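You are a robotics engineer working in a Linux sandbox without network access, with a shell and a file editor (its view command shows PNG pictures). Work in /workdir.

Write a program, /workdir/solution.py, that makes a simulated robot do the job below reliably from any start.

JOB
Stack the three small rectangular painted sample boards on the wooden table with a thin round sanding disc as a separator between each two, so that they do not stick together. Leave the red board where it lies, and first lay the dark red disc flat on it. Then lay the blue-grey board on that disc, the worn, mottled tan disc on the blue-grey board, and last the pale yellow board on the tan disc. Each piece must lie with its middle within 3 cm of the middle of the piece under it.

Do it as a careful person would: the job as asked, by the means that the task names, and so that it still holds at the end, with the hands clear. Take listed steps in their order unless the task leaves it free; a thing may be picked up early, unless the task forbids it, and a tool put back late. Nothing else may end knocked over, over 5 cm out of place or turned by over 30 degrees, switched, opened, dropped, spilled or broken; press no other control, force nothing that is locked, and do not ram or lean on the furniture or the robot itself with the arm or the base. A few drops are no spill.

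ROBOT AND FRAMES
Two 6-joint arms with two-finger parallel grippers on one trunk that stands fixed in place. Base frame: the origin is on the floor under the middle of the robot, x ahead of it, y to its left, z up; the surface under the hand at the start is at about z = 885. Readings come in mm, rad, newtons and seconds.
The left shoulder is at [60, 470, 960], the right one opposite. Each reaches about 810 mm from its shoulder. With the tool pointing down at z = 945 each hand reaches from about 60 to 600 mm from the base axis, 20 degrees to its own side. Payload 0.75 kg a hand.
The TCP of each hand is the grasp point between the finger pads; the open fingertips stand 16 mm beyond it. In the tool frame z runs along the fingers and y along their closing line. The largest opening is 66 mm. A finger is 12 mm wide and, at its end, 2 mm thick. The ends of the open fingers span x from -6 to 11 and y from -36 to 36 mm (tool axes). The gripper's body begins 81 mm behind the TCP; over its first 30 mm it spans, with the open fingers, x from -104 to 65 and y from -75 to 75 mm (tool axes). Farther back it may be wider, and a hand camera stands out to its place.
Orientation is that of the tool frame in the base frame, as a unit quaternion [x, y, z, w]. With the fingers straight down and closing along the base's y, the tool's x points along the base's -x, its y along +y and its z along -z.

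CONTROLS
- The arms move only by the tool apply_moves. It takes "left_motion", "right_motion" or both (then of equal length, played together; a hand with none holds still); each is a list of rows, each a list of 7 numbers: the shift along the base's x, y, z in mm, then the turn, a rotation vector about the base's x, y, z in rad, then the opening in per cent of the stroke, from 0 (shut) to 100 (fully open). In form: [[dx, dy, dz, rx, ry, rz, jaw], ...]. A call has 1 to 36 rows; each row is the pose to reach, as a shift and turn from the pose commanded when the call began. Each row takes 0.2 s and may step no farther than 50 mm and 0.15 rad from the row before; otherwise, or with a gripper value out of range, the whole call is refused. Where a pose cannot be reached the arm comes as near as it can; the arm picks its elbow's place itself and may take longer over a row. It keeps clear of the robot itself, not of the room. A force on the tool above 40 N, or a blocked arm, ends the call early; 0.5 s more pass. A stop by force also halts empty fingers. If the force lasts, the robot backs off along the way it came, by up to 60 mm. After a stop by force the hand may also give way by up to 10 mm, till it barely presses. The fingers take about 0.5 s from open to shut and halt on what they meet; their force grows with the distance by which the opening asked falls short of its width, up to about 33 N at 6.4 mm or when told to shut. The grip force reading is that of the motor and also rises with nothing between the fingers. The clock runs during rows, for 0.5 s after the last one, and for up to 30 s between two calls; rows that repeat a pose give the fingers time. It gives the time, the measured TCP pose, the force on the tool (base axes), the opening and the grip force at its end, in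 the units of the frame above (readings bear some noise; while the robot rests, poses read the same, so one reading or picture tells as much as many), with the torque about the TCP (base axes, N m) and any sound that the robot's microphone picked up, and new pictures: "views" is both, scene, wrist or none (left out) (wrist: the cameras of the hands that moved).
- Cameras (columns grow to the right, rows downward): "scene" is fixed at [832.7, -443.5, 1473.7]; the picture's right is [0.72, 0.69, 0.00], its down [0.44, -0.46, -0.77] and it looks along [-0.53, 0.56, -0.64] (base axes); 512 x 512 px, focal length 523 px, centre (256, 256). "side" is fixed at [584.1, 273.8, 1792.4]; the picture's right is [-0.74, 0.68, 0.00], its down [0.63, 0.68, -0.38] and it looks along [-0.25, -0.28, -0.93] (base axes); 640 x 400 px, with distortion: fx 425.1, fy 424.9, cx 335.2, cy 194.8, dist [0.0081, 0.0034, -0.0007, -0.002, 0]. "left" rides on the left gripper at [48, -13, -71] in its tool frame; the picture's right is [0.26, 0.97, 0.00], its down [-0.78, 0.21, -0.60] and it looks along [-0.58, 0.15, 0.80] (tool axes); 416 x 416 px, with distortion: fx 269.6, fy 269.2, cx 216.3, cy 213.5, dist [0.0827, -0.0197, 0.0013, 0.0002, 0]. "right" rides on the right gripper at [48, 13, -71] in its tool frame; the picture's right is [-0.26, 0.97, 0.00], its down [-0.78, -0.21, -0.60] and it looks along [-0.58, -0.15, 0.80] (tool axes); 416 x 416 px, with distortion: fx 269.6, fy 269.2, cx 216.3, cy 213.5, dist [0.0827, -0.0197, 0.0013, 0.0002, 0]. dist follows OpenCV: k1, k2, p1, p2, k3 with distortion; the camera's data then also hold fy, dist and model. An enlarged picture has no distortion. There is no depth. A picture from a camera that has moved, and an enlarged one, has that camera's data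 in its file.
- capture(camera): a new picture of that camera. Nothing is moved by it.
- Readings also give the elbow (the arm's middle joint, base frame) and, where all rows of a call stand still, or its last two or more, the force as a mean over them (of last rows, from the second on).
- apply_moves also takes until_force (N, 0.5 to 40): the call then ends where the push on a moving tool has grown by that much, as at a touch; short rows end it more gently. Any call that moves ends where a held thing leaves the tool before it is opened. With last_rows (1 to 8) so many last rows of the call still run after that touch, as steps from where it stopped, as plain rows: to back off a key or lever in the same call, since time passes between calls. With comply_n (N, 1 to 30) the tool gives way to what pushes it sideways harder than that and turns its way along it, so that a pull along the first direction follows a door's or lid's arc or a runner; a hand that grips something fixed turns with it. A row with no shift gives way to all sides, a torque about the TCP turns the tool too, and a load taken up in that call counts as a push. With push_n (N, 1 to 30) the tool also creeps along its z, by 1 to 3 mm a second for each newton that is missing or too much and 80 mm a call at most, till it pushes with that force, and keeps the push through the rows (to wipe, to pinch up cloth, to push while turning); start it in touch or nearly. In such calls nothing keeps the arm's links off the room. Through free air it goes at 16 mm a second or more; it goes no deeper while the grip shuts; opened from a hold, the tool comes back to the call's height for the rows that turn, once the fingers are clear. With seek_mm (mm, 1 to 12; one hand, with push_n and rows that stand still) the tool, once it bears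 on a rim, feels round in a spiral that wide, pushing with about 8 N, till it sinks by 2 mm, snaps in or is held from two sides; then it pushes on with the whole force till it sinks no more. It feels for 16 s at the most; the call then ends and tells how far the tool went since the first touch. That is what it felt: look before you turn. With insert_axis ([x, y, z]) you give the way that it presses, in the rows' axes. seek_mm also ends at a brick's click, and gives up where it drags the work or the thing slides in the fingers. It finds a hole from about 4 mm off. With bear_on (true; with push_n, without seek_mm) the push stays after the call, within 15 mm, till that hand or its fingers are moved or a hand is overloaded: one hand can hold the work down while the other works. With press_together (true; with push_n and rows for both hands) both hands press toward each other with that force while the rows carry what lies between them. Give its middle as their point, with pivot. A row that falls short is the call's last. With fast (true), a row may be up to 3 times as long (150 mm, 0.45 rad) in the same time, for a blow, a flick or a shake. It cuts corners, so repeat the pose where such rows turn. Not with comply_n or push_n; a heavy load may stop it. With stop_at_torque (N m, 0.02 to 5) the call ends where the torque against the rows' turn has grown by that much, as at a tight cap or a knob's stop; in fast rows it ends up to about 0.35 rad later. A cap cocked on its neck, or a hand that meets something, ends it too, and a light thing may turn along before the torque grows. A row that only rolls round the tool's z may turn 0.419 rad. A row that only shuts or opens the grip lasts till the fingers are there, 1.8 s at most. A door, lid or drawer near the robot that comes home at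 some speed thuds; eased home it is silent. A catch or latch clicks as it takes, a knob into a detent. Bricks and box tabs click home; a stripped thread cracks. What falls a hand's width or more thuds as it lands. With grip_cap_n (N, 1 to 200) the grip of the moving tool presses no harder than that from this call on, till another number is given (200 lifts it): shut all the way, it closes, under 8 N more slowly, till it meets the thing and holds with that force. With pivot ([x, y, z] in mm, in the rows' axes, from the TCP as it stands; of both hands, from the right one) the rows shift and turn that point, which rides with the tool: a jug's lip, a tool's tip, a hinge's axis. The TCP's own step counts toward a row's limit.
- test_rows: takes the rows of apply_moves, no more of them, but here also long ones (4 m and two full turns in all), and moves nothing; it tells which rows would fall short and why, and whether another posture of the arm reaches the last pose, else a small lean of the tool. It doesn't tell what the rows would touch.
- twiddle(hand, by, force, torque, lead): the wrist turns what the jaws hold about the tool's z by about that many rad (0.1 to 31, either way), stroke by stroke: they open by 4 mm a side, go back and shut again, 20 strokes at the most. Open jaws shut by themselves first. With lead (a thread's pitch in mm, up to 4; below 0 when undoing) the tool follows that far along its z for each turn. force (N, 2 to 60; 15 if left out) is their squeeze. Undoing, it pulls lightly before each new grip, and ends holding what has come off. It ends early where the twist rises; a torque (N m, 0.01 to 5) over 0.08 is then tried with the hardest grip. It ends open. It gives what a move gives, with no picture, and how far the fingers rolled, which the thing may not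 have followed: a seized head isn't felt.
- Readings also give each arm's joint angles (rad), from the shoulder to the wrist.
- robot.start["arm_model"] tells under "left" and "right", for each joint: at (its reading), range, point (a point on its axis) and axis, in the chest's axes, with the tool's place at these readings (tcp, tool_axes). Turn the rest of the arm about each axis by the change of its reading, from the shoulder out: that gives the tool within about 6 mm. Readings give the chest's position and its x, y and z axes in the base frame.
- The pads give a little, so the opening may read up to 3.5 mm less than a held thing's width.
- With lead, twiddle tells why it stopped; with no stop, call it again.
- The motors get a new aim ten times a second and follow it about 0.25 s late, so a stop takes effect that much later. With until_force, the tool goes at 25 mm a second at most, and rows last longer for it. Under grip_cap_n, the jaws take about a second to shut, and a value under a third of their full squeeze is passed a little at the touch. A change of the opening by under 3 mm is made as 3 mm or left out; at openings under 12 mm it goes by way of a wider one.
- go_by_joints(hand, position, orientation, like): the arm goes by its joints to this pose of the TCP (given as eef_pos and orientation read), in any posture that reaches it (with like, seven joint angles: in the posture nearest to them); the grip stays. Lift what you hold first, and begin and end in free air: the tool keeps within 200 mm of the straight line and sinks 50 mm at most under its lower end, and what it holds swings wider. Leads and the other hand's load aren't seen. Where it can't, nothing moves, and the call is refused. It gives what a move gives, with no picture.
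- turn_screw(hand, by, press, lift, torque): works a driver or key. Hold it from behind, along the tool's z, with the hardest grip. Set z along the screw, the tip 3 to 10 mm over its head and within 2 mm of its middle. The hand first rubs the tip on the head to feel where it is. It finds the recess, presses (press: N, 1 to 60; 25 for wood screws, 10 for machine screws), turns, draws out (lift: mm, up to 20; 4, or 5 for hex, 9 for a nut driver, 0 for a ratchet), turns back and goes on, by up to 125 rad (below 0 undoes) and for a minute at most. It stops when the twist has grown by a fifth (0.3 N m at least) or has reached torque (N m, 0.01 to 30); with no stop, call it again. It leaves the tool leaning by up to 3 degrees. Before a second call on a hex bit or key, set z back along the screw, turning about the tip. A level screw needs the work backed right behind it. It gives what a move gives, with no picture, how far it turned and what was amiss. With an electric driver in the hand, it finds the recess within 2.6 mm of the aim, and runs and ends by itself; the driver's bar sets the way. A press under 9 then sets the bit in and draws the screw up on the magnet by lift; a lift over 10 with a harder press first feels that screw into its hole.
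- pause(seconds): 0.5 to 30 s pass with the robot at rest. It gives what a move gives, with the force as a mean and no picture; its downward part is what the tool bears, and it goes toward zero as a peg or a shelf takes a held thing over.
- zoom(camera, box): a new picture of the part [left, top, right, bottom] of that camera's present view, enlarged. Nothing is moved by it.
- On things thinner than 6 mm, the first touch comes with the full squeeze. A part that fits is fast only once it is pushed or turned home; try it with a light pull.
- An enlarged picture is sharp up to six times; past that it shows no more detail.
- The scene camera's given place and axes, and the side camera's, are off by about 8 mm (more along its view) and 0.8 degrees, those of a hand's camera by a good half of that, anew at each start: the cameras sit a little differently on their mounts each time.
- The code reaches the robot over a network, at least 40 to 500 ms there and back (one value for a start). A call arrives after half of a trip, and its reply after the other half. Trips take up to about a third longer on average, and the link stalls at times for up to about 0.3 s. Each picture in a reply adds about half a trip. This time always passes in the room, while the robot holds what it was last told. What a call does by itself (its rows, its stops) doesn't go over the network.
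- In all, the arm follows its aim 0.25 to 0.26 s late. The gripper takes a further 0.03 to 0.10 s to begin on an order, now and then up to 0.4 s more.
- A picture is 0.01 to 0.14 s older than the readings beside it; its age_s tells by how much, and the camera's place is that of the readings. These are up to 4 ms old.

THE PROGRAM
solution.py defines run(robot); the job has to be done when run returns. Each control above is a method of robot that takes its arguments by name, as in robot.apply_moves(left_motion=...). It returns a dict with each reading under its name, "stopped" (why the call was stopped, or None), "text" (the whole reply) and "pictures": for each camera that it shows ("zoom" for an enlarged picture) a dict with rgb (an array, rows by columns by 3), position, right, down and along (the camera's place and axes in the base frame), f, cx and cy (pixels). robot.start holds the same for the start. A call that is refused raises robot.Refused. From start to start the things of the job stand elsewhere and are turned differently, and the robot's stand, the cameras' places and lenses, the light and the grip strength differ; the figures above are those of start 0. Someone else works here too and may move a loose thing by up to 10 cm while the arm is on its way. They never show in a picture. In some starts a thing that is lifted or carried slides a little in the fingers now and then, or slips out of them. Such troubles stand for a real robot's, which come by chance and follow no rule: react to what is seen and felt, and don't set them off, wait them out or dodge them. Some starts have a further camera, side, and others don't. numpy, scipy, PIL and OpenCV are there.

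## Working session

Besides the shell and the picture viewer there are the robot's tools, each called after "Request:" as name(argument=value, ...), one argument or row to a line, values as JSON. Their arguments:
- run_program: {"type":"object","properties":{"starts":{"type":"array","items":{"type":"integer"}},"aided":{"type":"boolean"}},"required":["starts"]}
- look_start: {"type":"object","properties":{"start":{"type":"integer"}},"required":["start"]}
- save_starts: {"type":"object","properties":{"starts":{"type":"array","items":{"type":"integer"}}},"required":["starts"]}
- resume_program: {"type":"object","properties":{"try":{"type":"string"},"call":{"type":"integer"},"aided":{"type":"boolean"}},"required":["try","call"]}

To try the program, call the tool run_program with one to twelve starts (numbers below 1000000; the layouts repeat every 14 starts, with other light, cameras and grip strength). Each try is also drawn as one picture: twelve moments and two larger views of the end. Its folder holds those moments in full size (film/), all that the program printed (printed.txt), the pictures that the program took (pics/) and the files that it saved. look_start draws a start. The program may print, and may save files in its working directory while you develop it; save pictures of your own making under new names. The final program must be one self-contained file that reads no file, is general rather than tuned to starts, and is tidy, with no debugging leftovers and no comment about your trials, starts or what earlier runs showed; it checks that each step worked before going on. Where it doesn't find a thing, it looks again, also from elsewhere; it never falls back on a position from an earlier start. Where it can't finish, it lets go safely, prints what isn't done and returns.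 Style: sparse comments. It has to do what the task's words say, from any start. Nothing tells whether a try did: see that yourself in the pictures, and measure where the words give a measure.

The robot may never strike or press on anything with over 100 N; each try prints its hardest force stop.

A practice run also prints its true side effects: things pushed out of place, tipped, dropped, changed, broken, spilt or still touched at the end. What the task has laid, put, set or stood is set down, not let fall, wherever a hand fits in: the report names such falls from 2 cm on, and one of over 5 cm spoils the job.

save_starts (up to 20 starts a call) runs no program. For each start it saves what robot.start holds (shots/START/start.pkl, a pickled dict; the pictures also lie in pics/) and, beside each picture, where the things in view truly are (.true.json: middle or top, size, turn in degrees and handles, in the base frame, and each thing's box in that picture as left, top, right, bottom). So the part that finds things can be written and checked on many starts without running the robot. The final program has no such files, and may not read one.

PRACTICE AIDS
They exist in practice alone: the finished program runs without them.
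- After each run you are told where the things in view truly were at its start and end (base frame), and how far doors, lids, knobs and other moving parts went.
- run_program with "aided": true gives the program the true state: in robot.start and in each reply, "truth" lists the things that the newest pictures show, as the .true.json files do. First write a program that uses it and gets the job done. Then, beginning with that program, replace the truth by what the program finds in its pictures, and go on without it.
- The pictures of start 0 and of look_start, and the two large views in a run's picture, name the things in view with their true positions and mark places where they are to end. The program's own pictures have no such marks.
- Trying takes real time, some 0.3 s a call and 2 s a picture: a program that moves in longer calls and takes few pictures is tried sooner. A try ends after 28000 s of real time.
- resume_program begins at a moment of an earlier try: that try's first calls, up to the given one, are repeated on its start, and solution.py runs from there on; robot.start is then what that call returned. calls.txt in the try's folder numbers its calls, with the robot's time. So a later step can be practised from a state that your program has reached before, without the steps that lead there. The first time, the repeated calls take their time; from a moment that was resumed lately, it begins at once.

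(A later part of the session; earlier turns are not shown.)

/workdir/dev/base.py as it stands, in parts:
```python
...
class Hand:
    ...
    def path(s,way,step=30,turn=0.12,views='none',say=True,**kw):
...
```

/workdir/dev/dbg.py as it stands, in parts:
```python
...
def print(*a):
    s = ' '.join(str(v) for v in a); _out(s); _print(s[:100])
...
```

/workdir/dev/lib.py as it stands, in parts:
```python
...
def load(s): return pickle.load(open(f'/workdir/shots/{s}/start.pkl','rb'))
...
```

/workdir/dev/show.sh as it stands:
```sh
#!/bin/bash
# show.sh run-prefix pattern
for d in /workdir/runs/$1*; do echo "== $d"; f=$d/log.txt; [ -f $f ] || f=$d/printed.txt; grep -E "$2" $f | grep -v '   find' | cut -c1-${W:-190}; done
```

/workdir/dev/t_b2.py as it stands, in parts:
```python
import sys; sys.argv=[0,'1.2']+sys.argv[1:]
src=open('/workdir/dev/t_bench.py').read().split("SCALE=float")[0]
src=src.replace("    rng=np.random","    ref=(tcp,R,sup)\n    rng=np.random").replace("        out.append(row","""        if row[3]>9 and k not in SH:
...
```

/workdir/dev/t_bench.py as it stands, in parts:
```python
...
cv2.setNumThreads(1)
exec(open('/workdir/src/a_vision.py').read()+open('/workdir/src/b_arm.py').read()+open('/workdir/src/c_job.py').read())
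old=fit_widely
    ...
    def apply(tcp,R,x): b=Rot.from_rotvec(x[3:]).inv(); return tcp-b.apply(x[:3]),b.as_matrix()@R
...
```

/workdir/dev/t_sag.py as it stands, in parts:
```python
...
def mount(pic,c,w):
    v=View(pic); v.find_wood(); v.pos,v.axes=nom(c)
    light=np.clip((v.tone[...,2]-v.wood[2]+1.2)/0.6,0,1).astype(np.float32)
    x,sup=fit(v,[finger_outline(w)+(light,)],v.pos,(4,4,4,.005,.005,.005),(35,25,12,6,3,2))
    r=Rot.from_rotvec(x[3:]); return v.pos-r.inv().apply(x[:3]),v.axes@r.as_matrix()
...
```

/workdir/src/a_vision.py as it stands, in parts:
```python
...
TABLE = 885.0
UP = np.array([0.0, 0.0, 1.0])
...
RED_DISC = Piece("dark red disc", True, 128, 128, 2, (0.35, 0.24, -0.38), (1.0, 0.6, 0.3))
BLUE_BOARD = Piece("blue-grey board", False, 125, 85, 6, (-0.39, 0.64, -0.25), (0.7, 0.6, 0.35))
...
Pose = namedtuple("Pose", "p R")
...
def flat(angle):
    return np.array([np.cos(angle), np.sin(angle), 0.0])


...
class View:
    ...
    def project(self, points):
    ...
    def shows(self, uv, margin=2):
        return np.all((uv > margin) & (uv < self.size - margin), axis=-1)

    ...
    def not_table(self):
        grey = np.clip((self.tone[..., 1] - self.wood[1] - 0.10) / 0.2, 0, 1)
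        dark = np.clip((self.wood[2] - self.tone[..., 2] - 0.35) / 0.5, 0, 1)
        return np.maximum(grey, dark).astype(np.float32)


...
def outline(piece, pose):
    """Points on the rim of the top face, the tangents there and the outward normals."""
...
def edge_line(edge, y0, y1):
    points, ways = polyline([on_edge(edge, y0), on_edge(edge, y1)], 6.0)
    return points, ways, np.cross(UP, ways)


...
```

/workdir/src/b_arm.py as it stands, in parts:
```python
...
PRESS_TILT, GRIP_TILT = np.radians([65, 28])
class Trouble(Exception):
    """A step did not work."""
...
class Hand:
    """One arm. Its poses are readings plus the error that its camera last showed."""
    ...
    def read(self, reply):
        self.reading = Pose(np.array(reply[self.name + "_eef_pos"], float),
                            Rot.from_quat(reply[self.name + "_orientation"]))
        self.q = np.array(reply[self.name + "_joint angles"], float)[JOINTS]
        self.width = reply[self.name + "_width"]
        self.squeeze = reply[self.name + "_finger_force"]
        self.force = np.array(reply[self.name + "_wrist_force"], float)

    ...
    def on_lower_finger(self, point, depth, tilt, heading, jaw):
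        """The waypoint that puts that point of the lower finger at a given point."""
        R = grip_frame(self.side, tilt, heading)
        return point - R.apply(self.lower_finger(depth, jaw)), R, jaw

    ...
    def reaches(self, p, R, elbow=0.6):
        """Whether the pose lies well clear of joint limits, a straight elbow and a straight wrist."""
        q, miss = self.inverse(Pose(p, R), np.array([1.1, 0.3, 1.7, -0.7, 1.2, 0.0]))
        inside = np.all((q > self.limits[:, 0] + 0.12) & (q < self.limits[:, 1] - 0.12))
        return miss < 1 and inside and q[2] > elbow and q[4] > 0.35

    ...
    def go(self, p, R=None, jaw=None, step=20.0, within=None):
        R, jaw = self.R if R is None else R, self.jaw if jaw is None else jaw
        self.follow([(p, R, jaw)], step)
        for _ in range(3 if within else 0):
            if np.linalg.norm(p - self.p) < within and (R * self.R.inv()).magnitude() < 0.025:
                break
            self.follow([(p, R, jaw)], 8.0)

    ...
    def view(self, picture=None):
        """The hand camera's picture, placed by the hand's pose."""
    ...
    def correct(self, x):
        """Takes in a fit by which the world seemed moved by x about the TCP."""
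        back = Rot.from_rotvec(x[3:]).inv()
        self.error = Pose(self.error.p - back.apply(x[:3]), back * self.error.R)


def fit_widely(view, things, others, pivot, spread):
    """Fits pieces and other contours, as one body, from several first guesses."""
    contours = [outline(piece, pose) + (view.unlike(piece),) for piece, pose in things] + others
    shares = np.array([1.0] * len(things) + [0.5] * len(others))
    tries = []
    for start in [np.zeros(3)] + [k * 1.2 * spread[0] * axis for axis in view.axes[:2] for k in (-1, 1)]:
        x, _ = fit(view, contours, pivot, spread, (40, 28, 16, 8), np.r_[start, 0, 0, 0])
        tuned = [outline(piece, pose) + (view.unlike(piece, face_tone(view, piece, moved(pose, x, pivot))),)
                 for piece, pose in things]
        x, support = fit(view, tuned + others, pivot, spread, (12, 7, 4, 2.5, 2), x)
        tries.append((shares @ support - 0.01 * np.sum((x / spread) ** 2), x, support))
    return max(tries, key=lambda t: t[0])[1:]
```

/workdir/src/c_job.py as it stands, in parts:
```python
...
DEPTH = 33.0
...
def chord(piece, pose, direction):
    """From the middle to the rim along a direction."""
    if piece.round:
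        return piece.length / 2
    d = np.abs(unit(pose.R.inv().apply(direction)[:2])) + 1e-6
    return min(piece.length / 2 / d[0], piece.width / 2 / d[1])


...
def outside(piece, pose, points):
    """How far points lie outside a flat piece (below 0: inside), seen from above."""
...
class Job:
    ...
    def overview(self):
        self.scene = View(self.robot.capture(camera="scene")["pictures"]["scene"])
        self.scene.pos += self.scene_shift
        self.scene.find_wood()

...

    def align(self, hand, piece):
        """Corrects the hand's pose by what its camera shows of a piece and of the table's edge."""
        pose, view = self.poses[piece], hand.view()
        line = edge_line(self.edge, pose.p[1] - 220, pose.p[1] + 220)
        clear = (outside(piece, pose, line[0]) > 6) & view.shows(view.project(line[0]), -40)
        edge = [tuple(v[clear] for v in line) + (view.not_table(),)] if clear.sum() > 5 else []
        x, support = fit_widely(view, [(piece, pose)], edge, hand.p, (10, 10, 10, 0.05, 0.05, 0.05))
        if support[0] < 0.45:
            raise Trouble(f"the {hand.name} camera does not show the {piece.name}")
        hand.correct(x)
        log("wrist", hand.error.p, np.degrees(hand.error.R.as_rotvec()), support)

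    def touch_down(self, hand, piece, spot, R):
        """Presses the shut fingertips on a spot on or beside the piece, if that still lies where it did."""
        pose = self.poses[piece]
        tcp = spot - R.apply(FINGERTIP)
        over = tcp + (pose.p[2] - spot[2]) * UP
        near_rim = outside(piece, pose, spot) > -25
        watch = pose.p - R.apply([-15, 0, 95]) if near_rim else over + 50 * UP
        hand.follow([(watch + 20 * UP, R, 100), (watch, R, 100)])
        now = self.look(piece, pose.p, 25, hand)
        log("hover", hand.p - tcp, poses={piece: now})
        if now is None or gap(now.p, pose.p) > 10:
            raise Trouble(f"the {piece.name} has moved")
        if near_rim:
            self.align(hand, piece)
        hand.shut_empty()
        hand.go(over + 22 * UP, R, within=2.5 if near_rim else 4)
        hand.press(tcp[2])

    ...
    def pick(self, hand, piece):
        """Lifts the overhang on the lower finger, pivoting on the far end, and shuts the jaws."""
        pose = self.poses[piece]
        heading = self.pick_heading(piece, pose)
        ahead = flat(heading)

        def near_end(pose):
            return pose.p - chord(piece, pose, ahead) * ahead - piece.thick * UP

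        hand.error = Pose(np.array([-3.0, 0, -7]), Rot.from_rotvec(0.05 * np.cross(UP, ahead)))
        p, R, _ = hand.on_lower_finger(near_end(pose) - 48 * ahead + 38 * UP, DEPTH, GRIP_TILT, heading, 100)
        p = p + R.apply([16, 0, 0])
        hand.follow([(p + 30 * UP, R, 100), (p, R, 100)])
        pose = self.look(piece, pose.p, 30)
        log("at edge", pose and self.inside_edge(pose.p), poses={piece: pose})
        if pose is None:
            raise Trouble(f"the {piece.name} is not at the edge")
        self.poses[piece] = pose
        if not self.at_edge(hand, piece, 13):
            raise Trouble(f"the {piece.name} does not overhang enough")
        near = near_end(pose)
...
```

View /workdir/view/a.png

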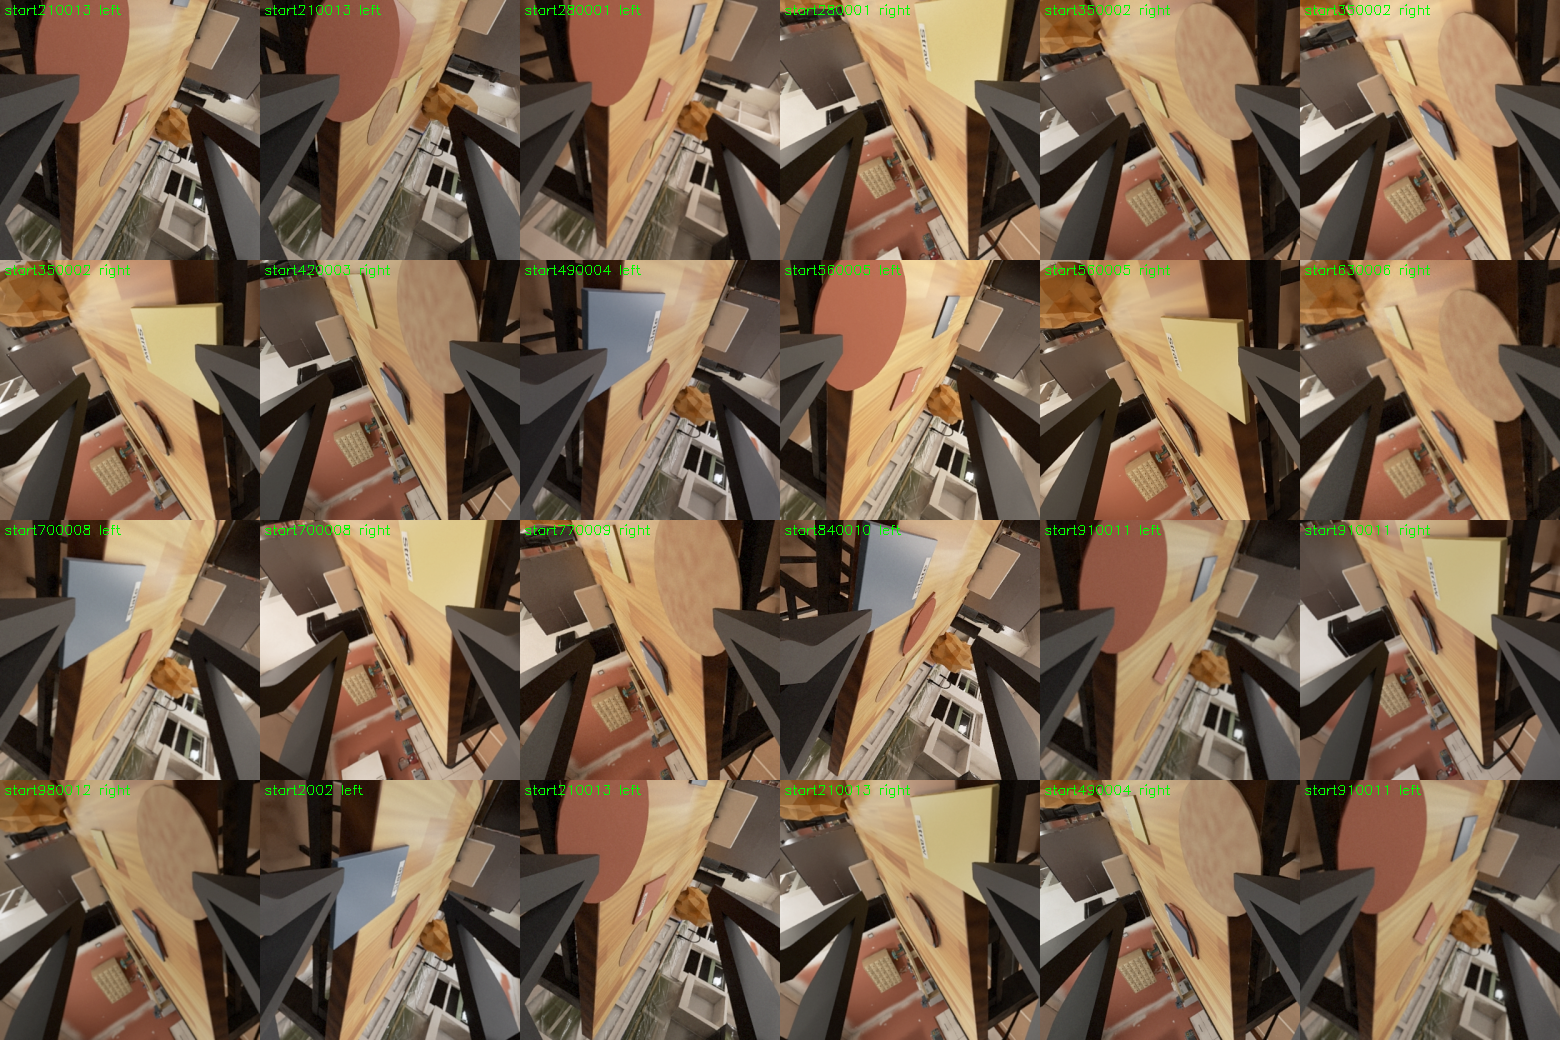

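```bash
cd /workdir && python3 - <<'E'
import pickle,numpy as np
C=pickle.load(open('dev/bench.pkl','rb'))
for k in (1,2,3,4):
    G=np.array([c['got'][6] for c in C if c['got'] and c['piece']==k]); print(k,np.sort(G))
E
dev/show.sh 021_start700008 . | head -90
```

```text
1 [0.8  0.81 0.83 0.85 0.85 0.86 0.86 0.87 0.87 0.88 0.88 0.88 0.89 0.9
 0.9  0.9  0.91 0.92 0.93 0.94 0.96]
2 [0.74 0.75 0.8  0.8  0.82 0.84 0.85 0.85 0.85 0.86 0.91 0.92 0.92 0.94
 0.98]
3 [0.77 0.81 0.81 0.82 0.83 0.83 0.84 0.85 0.85 0.85 0.86 0.87 0.88 0.88
 0.89 0.89 0.89 0.89 0.9  0.9 ]
4 [0.63 0.78 0.8  0.82 0.84 0.85 0.86 0.88 0.88 0.89 0.9  0.9  0.9  0.92
 0.95 0.98]
== /workdir/runs/021_start700008
[4 11s] height red board 23.37 0.99
[5 11s] height dark red disc 17.73 1.00
[6 11s] height blue-grey board 21.20 1.00
[7 11s] height tan disc 27.26 1.00
[8 11s] height pale yellow board 22.84 1.00
[8 11s] start fit [19.9 -2.2 -1.6] [ 2.  -1.5 -1.5] (1.00 0.95)
[8 11s] start fit [ 6.3  1.3 -1.1] [ 2.   4.  -1.2] (0.08 0.99 0.98)
[8 11s] shift [13.1 -0.4 22.8]
[11 11s] edge 249.80 -20.00 250.30 -20.00
[13 11s] review new=[408.8 229.  886. ] slate=[573.5 240.1 888. ] used=[ 392.2 -118.9  886. ] straw=[545.7 -88.8 888. ] brick=[446.8  47.1 888. ]
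[13 11s] stroke [14.  0.  0.] ([267.4 195.  887. ])
[15 22s] hover [-2.4  1.9 53.3] new=[409.1 228.4 886. ]
[19 27s] press 3.60 [ 2.9 -2.1  7.7]
[20 28s] press 1.70 [ 1.9 -2.3  8.8]
[21 29s] press 1.20 [ 2.8 -4.1 14. ]
[22 30s] drag [380.3 212.7 903. ] strain [ -7.3  -1.8 -12.3] [13.3 -8.2  4.9]
[23 32s] drag [341.5 200.5 902.9] strain [ -6.8  -0.4 -12.9] [12.8 -9.2  7.5]
[24 33s] drag [299.7 188.8 903. ] strain [ -7.7  -0.5 -12.8] [11.9 -8.6  8.1]
[25 33s] dragged [292.2 194.8 887. ] new=[296.7 192.7 886. ]
[26 35s] drag [273.5 187.4 903.2] strain [ -8.    1.4 -12.4] [ 11.7 -10.7   9.1]
[29 39s] at edge 21.61 new=[268.  193.2 886. ]
[30 39s] wrist [-6.1  9.5 -3.7] [-0.2  1.8  4.2] (0.91 1.00)
[34 47s] lifted
[35 49s] shut 1.00 23.80 (0.00 17.60) depth 33.00
[37 50s] held [ 4.7 -1.   4.2] [ 0.5 -0.4 -0.4] (0.96) 1.00 22.50 new=[314.2 191.4 942.5] tilt 28
[39 54s] target brick=[446.8  45.5 888. ]
[41 56s] held [ 4.   0.7 -2.2] [ 0.5 -0.6 -0.4] (0.94) 1.00 23.00 new=[445.1  46.9 934.3] tilt 28
[44 59s] down -0.00 [ 0.7 -0.3  1.3]
[45 61s] opened depth 30.79
[45 61s] lower by [15.6 -0.4 -5.8]
[46 62s] low [-0.4  2.4  1. ]
[47 65s] back [-44.9  -2.4   2.9]
[51 71s] laid [ 4.6 -0.1  2. ] new=[451.4  45.4 892. ]
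[51 71s] stroke [14.  0.  0.] ([266.4 195.  891. ])
[53 78s] hover [-0.7  2.5 50.5] slate=[571.6 240.2 888. ]
[57 83s] press 6.00 [ 4.7 -2.1  6.7]
[58 84s] press 2.00 [ 4.8 -1.8  7. ]
[59 84s] press 1.60 [ 4.4 -2.6 11.4]
[60 85s] press 1.20 [ 8.1 -4.6 14.2]
[61 87s] drag [532.2 228.4 907.2] strain [ -3.   -1.7 -12.5] [18.  -9.   4.6]
[62 88s] drag [485.2 221.1 906.8] strain [ -3.8  -0.9 -12.7] [16.6 -9.8  5.9]
[63 90s] drag [439.5 213.8 907. ] strain [ -5.3  -1.  -13.8] [14.8 -8.6  7. ]
[64 91s] drag [393.8 206.  907. ] strain [ -6.1  -0.7 -13.6] [14.3 -9.6  5.4]
[65 93s] drag [348.5 197.1 907.1] strain [ -8.1   0.2 -14.5] [ 13.3 -10.4   8.2]
[66 94s] drag [297.8 190.1 907.2] strain [ -7.9  -0.8 -13.9] [ 12.3 -11.    8.5]
[67 94s] dragged [291.3 195.4 891. ] slate=[309.6 193.4 888. ]
[68 96s] drag [265.9 189.6 907.1] strain [ -7.1   0.5 -13. ] [ 10.4 -11.8   8.6]
[72 100s] review new=[451.5  45.8 892. ] slate=[275.9 193.5 888. ] used=[ 392.2 -118.9  886. ] straw=[545.7 -88.7 888. ] brick=[446.9  45.9 888. ]
[72 100s] stroke [14.  0.  0.] ([266.4 193.5 891. ])
[74 104s] hover [ 1.6  2.5 51.5] slate=[276.  193.5 888. ]
[78 109s] press 5.40 [ 1.3 -2.4  7.3]
[79 110s] press 2.00 [ 1.7 -2.9  7.8]
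[80 111s] press 1.50 [-0.5 -1.7 16.2]
[81 112s] press 1.50 [-2.3 -2.8 24.3]
[82 112s] dragged [275.9 193.5 891. ] slate=[277.2 192.5 888. ]
[83 113s] drag [273.1 187.5 907.1] strain [ -5.6   2.  -12.1] [ 10.8 -11.1  10.6]
[86 118s] at edge 20.32 slate=[266.8 190.6 888. ]
[87 118s] wrist [-6.3 10.7 -3.1] [-0.1  1.9  4. ] (0.92 0.90)
[90 124s] lifted
[91 127s] shut 5.00 22.70 (0.00 18.00) depth 33.00
[93 128s] held [ 2.8 -1.   1.1] [-0.1  0.8  1. ] (0.89) 5.00 22.80 slate=[311.1 190.6 937.3] tilt 29
[95 131s] target new=[451.7  45.5 892. ]
[97 133s] held [7.1 0.2 1.5] [ 0.2  0.3 -1. ] (0.95) 5.00 23.10 slate=[452.4  46.5 940.8] tilt 29
[99 136s] down -0.00 [-0.  -1.1  1.3]
[100 138s] opened depth 31.13
[100 138s] lower by [15.4  0.2 -8.5]
[101 140s] low [-0.5  1.9 -0.2]
[102 142s] back [-43.7  -1.4   2.6]
[106 148s] laid [ 2.5 -0.5  6. ] slate=[454.2  45.  896. ]
[106 148s] stroke [14.  0.  0.] ([ 274.6 -165.   887. ])
[108 153s] hover [-0.8 -2.  51.9] used=[ 392.2 -119.1  886. ]
[113 159s] press 4.60 [2.2 3.2 6.6]
[114 160s] press 0.30 [2.7 3.3 6.7]
[115 161s] press -2.70 [2.2 3.8 8.1]
[116 162s] press -2.90 [ 1.5  5.2 10.7]
[117 163s] press -3.60 [ 2.4  7.1 15.2]
[118 164s] drag [ 354.7 -137.6  898.4] strain [ -3.6  -2.9 -12.5] [10.5 13.5  6.3]
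[119 166s] drag [ 305.6 -159.1  897.9] strain [ -3.3  -4.5 -11.8] [ 9.5 13.4  6.7]
[120 166s] dragged [ 295.2 -161.9  887. ] used=[ 305.5 -158.7  886. ]
[121 167s] drag [ 275.3 -157.1  897.5] strain [ -5.7  -2.  -12.1] [9.6 9.8 8.3]
[124 172s] at edge 21.05 used=[ 274.5 -156.6  886. ]
While at the tan disc: the right camera does not show the tan disc.
[128 176s] review new=[451.8  45.5 892. ] slate=[454.3  45.1 896. ] used=[ 274.6 -156.6  886. ] straw=[545.7 -88.8 888. ] brick=[447.2  45.7 888. ]
[130 180s] at edge 21.07 used=[ 274.5 -156.7  886. ]
[131 180s] wrist [-1.7 15.4 10.9] [-0.4 -3.3  6.1] (0.77 1.00)
[135 187s] lifted
[136 189s] shut 1.00 23.60 (0.00 17.40) depth 33.00
[138 191s] held [ 1.2 -0.7  1.9] [-0.  -0.5  0. ] (0.93) 1.00 23.30 used=[ 317.7 -155.4  937.1] tilt 28
[140 195s] target slate=[454.3  45.  896. ]
```

```bash
cd /workdir && cat > dev/t_frame.py <<'E'
import sys; sys.path.insert(0,'/workdir/dev')
from lib import *
exec(open('/workdir/src/a_vision.py').read()+open('/workdir/src/b_arm.py').read()+open('/workdir/src/c_job.py').read())
def log(*a,**k): pass
class Rb: start=pickle.load(open('/workdir/shots/0/start.pkl','rb'))
h=Hand(Rb,'left'); v=h.view(Rb.start['pictures']['left'])
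ims=[]
for back,up,side in ((48,38,16),(48,45,30),(70,57,30),(70,57,40),(60,45,32),(85,60,36)):
    im=cv2.resize(np.asarray(Rb.start['pictures']['left']['rgb'])[...,::-1].copy(),(416,416))
    for piece,yaw,col in ((RED_DISC,0,(0,0,255)),(BLUE_BOARD,0,(255,0,0)),(BLUE_BOARD,np.pi/2,(0,255,0))):
        pose=Pose(np.array([270,190,TABLE+piece.thick]),Rot.from_rotvec(yaw*UP)); ahead=flat(0)
        near=pose.p-chord(piece,pose,ahead)*ahead-piece.thick*UP
        p,R,_=h.on_lower_finger(near-back*ahead+up*UP,DEPTH,GRIP_TILT,0,100); p=p+R.apply([side,0,0])
        v.pos=p+R.apply(h.mount[0]); v.axes=h.mount[1]@R.as_matrix().T
        for u,w in v.project(outline(piece,pose)[0]): cv2.circle(im,(int(u),int(w)),1,col,-1)
        if piece.round: print(back,up,side,p.round(),[bool(h.reaches(p+[0,y-190,0],R)) for y in (-45,0,50,100,190,280)])
    cv2.putText(im,f'{back} {up} {side}',(250,400),0,.7,(255,255,255),2); ims.append(im)
cv2.imwrite('/workdir/view/a.png',np.vstack([np.hstack(ims[i:i+3]) for i in range(0,len(ims),3)]))
E
python3 dev/t_frame.py
```

```text
48 38 16 [189. 202. 946.] [True, True, True, True, True, True]
48 45 30 [189. 216. 953.] [True, True, True, True, True, True]
70 57 30 [167. 216. 965.] [True, True, True, True, True, True]
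70 57 40 [167. 226. 965.] [True, True, True, True, True, True]
60 45 32 [177. 218. 953.] [True, True, True, True, True, True]
85 60 36 [152. 222. 968.] [True, True, True, True, True, True]
```

View /workdir/view/a.png

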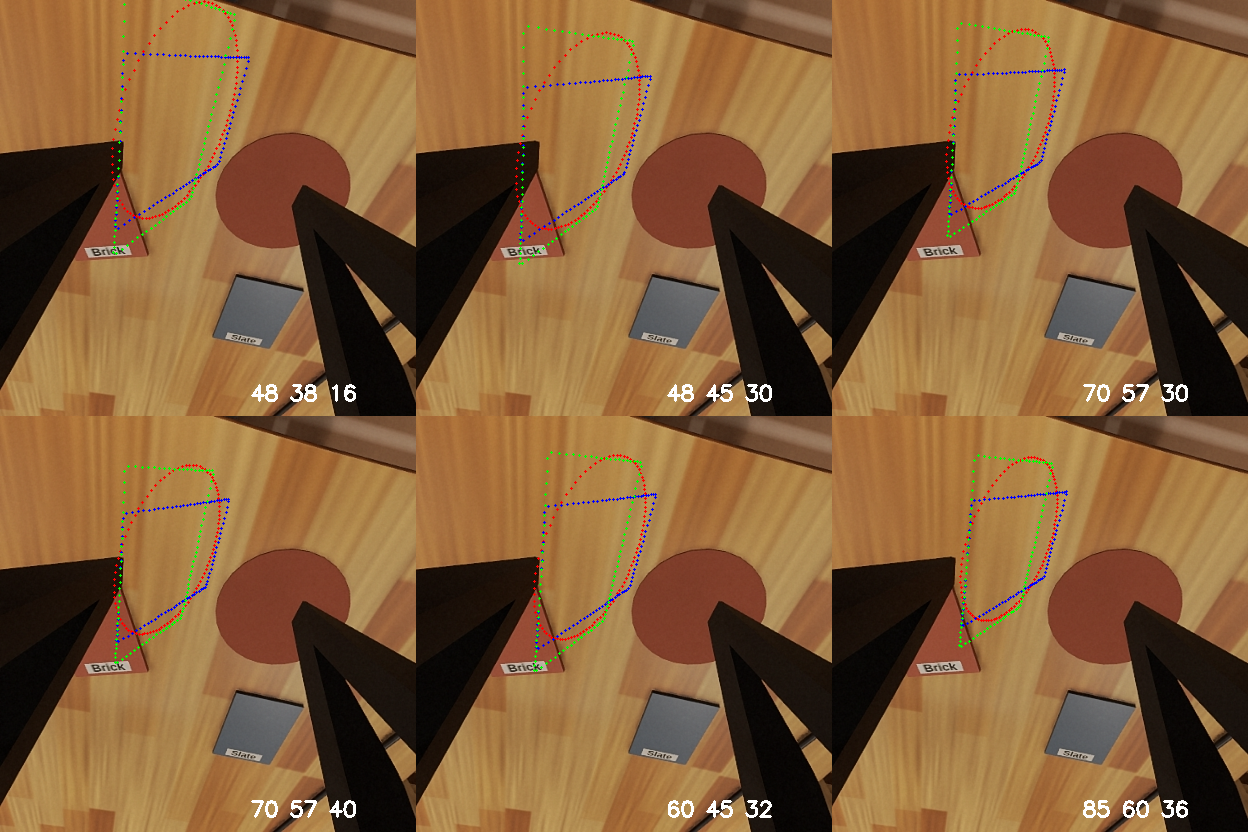

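```bash
cd /workdir && cp -r src src_v4 && python3 - <<'E'
s=open('src/c_job.py').read()
a=s.index("    def align(self"); b=s.index("    def touch_down")
s=s[:a]+'''    def align(self, hand, piece):
        """Corrects the hand's pose by its views of a piece and the table's edge, till a far and a near one agree."""
        pose, far, R, fitted = self.poses[piece], hand.p, hand.R, False
        line = edge_line(self.edge, pose.p[1] - 220, pose.p[1] + 220)
        for closer in (0, 30, 10, 30):
            if closer:
                hand.go(far + R.apply(closer * UP), R, step=14)
            view = hand.view()
            clear = (outside(piece, pose, line[0]) > 6) & view.shows(view.project(line[0]), -40)
            edge = [tuple(v[clear] for v in line) + (view.not_table(),)] if clear.sum() > 5 else []
            x, support = fit_widely(view, [(piece, pose)], edge, hand.p, (10, 10, 10, 0.05, 0.05, 0.05))
            agrees, fitted = fitted and np.linalg.norm(x[:3]) < 8, support[0] > 0.5
            if fitted:
                hand.correct(x)
            log("wrist", hand.error.p, np.degrees(hand.error.R.as_rotvec()), support, "x", x[:3])
            if fitted and agrees:
                return
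        raise Trouble(f"the {hand.name} camera does not show the {piece.name} clearly")

'''+s[b:]
s=s.replace("R.apply([-15, 0, 95]) if near_rim","R.apply([-15, 0, 120]) if near_rim")
s=s.replace('''        hand.error = Pose(np.array([-3.0, 0, -7]), Rot.from_rotvec(0.05 * np.cross(UP, ahead)))
        p, R, _ = hand.on_lower_finger(near_end(pose) - 48 * ahead + 38 * UP, DEPTH, GRIP_TILT, heading, 100)
        p = p + R.apply([16, 0, 0])
''','''        p, R, _ = hand.on_lower_finger(near_end(pose) - 84 * ahead + 54 * UP, DEPTH, GRIP_TILT, heading, 100)
        p = p + R.apply([32, 0, 0])
''')
open('src/c_job.py','w').write(s)
s=open('src/b_arm.py').read()
s=s.replace("[0.5] * len(others)","[0.35] * len(others)")
open('src/b_arm.py','w').write(s)
E
dev/build.sh
```

```text
(no output)
```

Request:
run_program(
  starts=[700008,210013,6006,27],
)

```text
start 700008: the program ran to its end; ended at 301 s after 209 calls; force stops 0; side effects: none; picture: runs/030_start700008/film.png
truly, at the start (base frame, mm): new sanding disc middle [412.0, 225.0, 886.0], turned 83.0 degrees; brick sample board middle [447.0, 43.0, 888.0], turned -11.0 degrees; slate sample board middle [574.0, 234.0, 888.0], turned 90.0 degrees; used sanding disc middle [390.0, -120.0, 886.0], turned 90.0 degrees; straw sample board middle [543.0, -92.0, 888.0], turned 90.0 degrees
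truly, at the end (base frame, mm): new sanding disc middle [448.0, 41.0, 892.0], turned 84.0 degrees; brick sample board middle [447.0, 43.0, 888.0], turned -10.0 degrees; slate sample board middle [438.0, 42.0, 896.0], turned 91.0 degrees; used sanding disc middle [446.0, 42.0, 900.0], turned 94.0 degrees; straw sample board middle [443.0, 43.0, 904.0], turned 87.0 degrees
The dark red disc lies 2 mm from the middle of the red board.
The blue-grey board lies 9 mm from the middle of the dark red disc.
The tan disc lies 8 mm from the middle of the blue-grey board.
The pale yellow board lies 3 mm from the middle of the tan disc.

start 210013: the program ran to its end; ended at 303 s after 192 calls; force stops 0; side effects: none; picture: runs/030_start210013/film.png
truly, at the start (base frame, mm): new sanding disc middle [369.0, 310.0, 886.0], turned 15.0 degrees; brick sample board middle [420.0, 105.0, 888.0], turned -102.0 degrees; slate sample board middle [526.0, 343.0, 888.0], turned 90.0 degrees; used sanding disc middle [390.0, -20.0, 886.0], turned 90.0 degrees; straw sample board middle [530.0, -7.0, 888.0], turned 90.0 degrees
truly, at the end (base frame, mm): new sanding disc middle [402.0, 106.0, 892.0], turned 12.0 degrees; brick sample board middle [421.0, 105.0, 888.0], turned -102.0 degrees; slate sample board middle [406.0, 104.0, 896.0], turned 92.0 degrees; used sanding disc middle [394.0, 100.0, 900.0], turned 102.0 degrees; straw sample board middle [394.0, 98.0, 904.0], turned 103.0 degrees
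NOTE 28 left hand out of reach, approached as far as the arm can: row 8 (row 8: the arm would meet t
NOTE 70 left hand out of reach, approached as far as the arm can: row 8 (row 8: the arm would meet t
The dark red disc lies 19 mm from the middle of the red board.
The blue-grey board lies 5 mm from the middle of the dark red disc.
The tan disc lies 12 mm from the middle of the blue-grey board.
The pale yellow board lies 2 mm from the middle of the tan disc.

start 6006: the program ran to its end; ended at 289 s after 190 calls; force stops 0; side effects: none; picture: runs/030_start6006/film.png
truly, at the start (base frame, mm): new sanding disc middle [383.0, 225.0, 886.0], turned 127.0 degrees; brick sample board middle [448.0, 45.0, 888.0], turned 110.0 degrees; slate sample board middle [557.0, 254.0, 888.0], turned 90.0 degrees; used sanding disc middle [390.0, -120.0, 886.0], turned 90.0 degrees; straw sample board middle [554.0, -136.0, 888.0], turned 90.0 degrees
truly, at the end (base frame, mm): new sanding disc middle [441.0, 41.0, 892.0], turned 132.0 degrees; brick sample board middle [448.0, 45.0, 888.0], turned 110.0 degrees; slate sample board middle [439.0, 43.0, 896.0], turned 91.0 degrees; used sanding disc middle [436.0, 46.0, 900.0], turned 86.0 degrees; straw sample board middle [442.0, 43.0, 904.0], turned 90.0 degrees
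The dark red disc lies 8 mm from the middle of the red board.
The blue-grey board lies 3 mm from the middle of the dark red disc.
The tan disc lies 3 mm from the middle of the blue-grey board.
The pale yellow board lies 6 mm from the middle of the tan disc.

start 27: the program ran to its end; ended at 550 s after 332 calls; force stops 4, the hardest at 62 N; side effects: none; picture: runs/030_start27/film.png
truly, at the start (base frame, mm): new sanding disc middle [369.0, 310.0, 886.0], turned 15.0 degrees; brick sample board middle [420.0, 105.0, 888.0], turned -102.0 degrees; slate sample board middle [526.0, 343.0, 888.0], turned 90.0 degrees; used sanding disc middle [390.0, -20.0, 886.0], turned 90.0 degrees; straw sample board middle [530.0, -7.0, 888.0], turned 90.0 degrees
truly, at the end (base frame, mm): new sanding disc middle [424.0, 102.0, 892.0], turned 7.0 degrees; brick sample board middle [420.0, 105.0, 888.0], turned -102.0 degrees; slate sample board middle [420.0, 104.0, 896.0], turned 90.0 degrees; used sanding disc middle [421.0, 104.0, 900.0], turned 112.0 degrees; straw sample board middle [422.0, 105.0, 904.0], turned 102.0 degrees
While at the dark red disc: the dark red disc did not follow the fingertips.
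While at the dark red disc: the left hand was stopped: stopped in row 1 (left hand): the force on th
While at the dark red disc: the left hand was stopped: stopped in row 1 (left hand): the force on th
While at the dark red disc: the left hand was stopped: stopped in row 1 (left hand): the force on th
NOTE 96 left hand out of reach, approached as far as the arm can: row 8 (row 8: the arm would meet t
NOTE 153 left hand out of reach, approached as far as the arm can: row 9 (row 9: the arm would meet 
While at the tan disc: the tan disc did not follow the fingertips.
While at the tan disc: the tan disc did not follow the fingertips.
While at the tan disc: the right hand was stopped: stopped in row 4 (right hand): the force on the t
The dark red disc lies 5 mm from the middle of the red board.
The blue-grey board lies 5 mm from the middle of the dark red disc.
The tan disc lies 3 mm from the middle of the blue-grey board.
The pale yellow board lies 2 mm from the middle of the tan disc.
```

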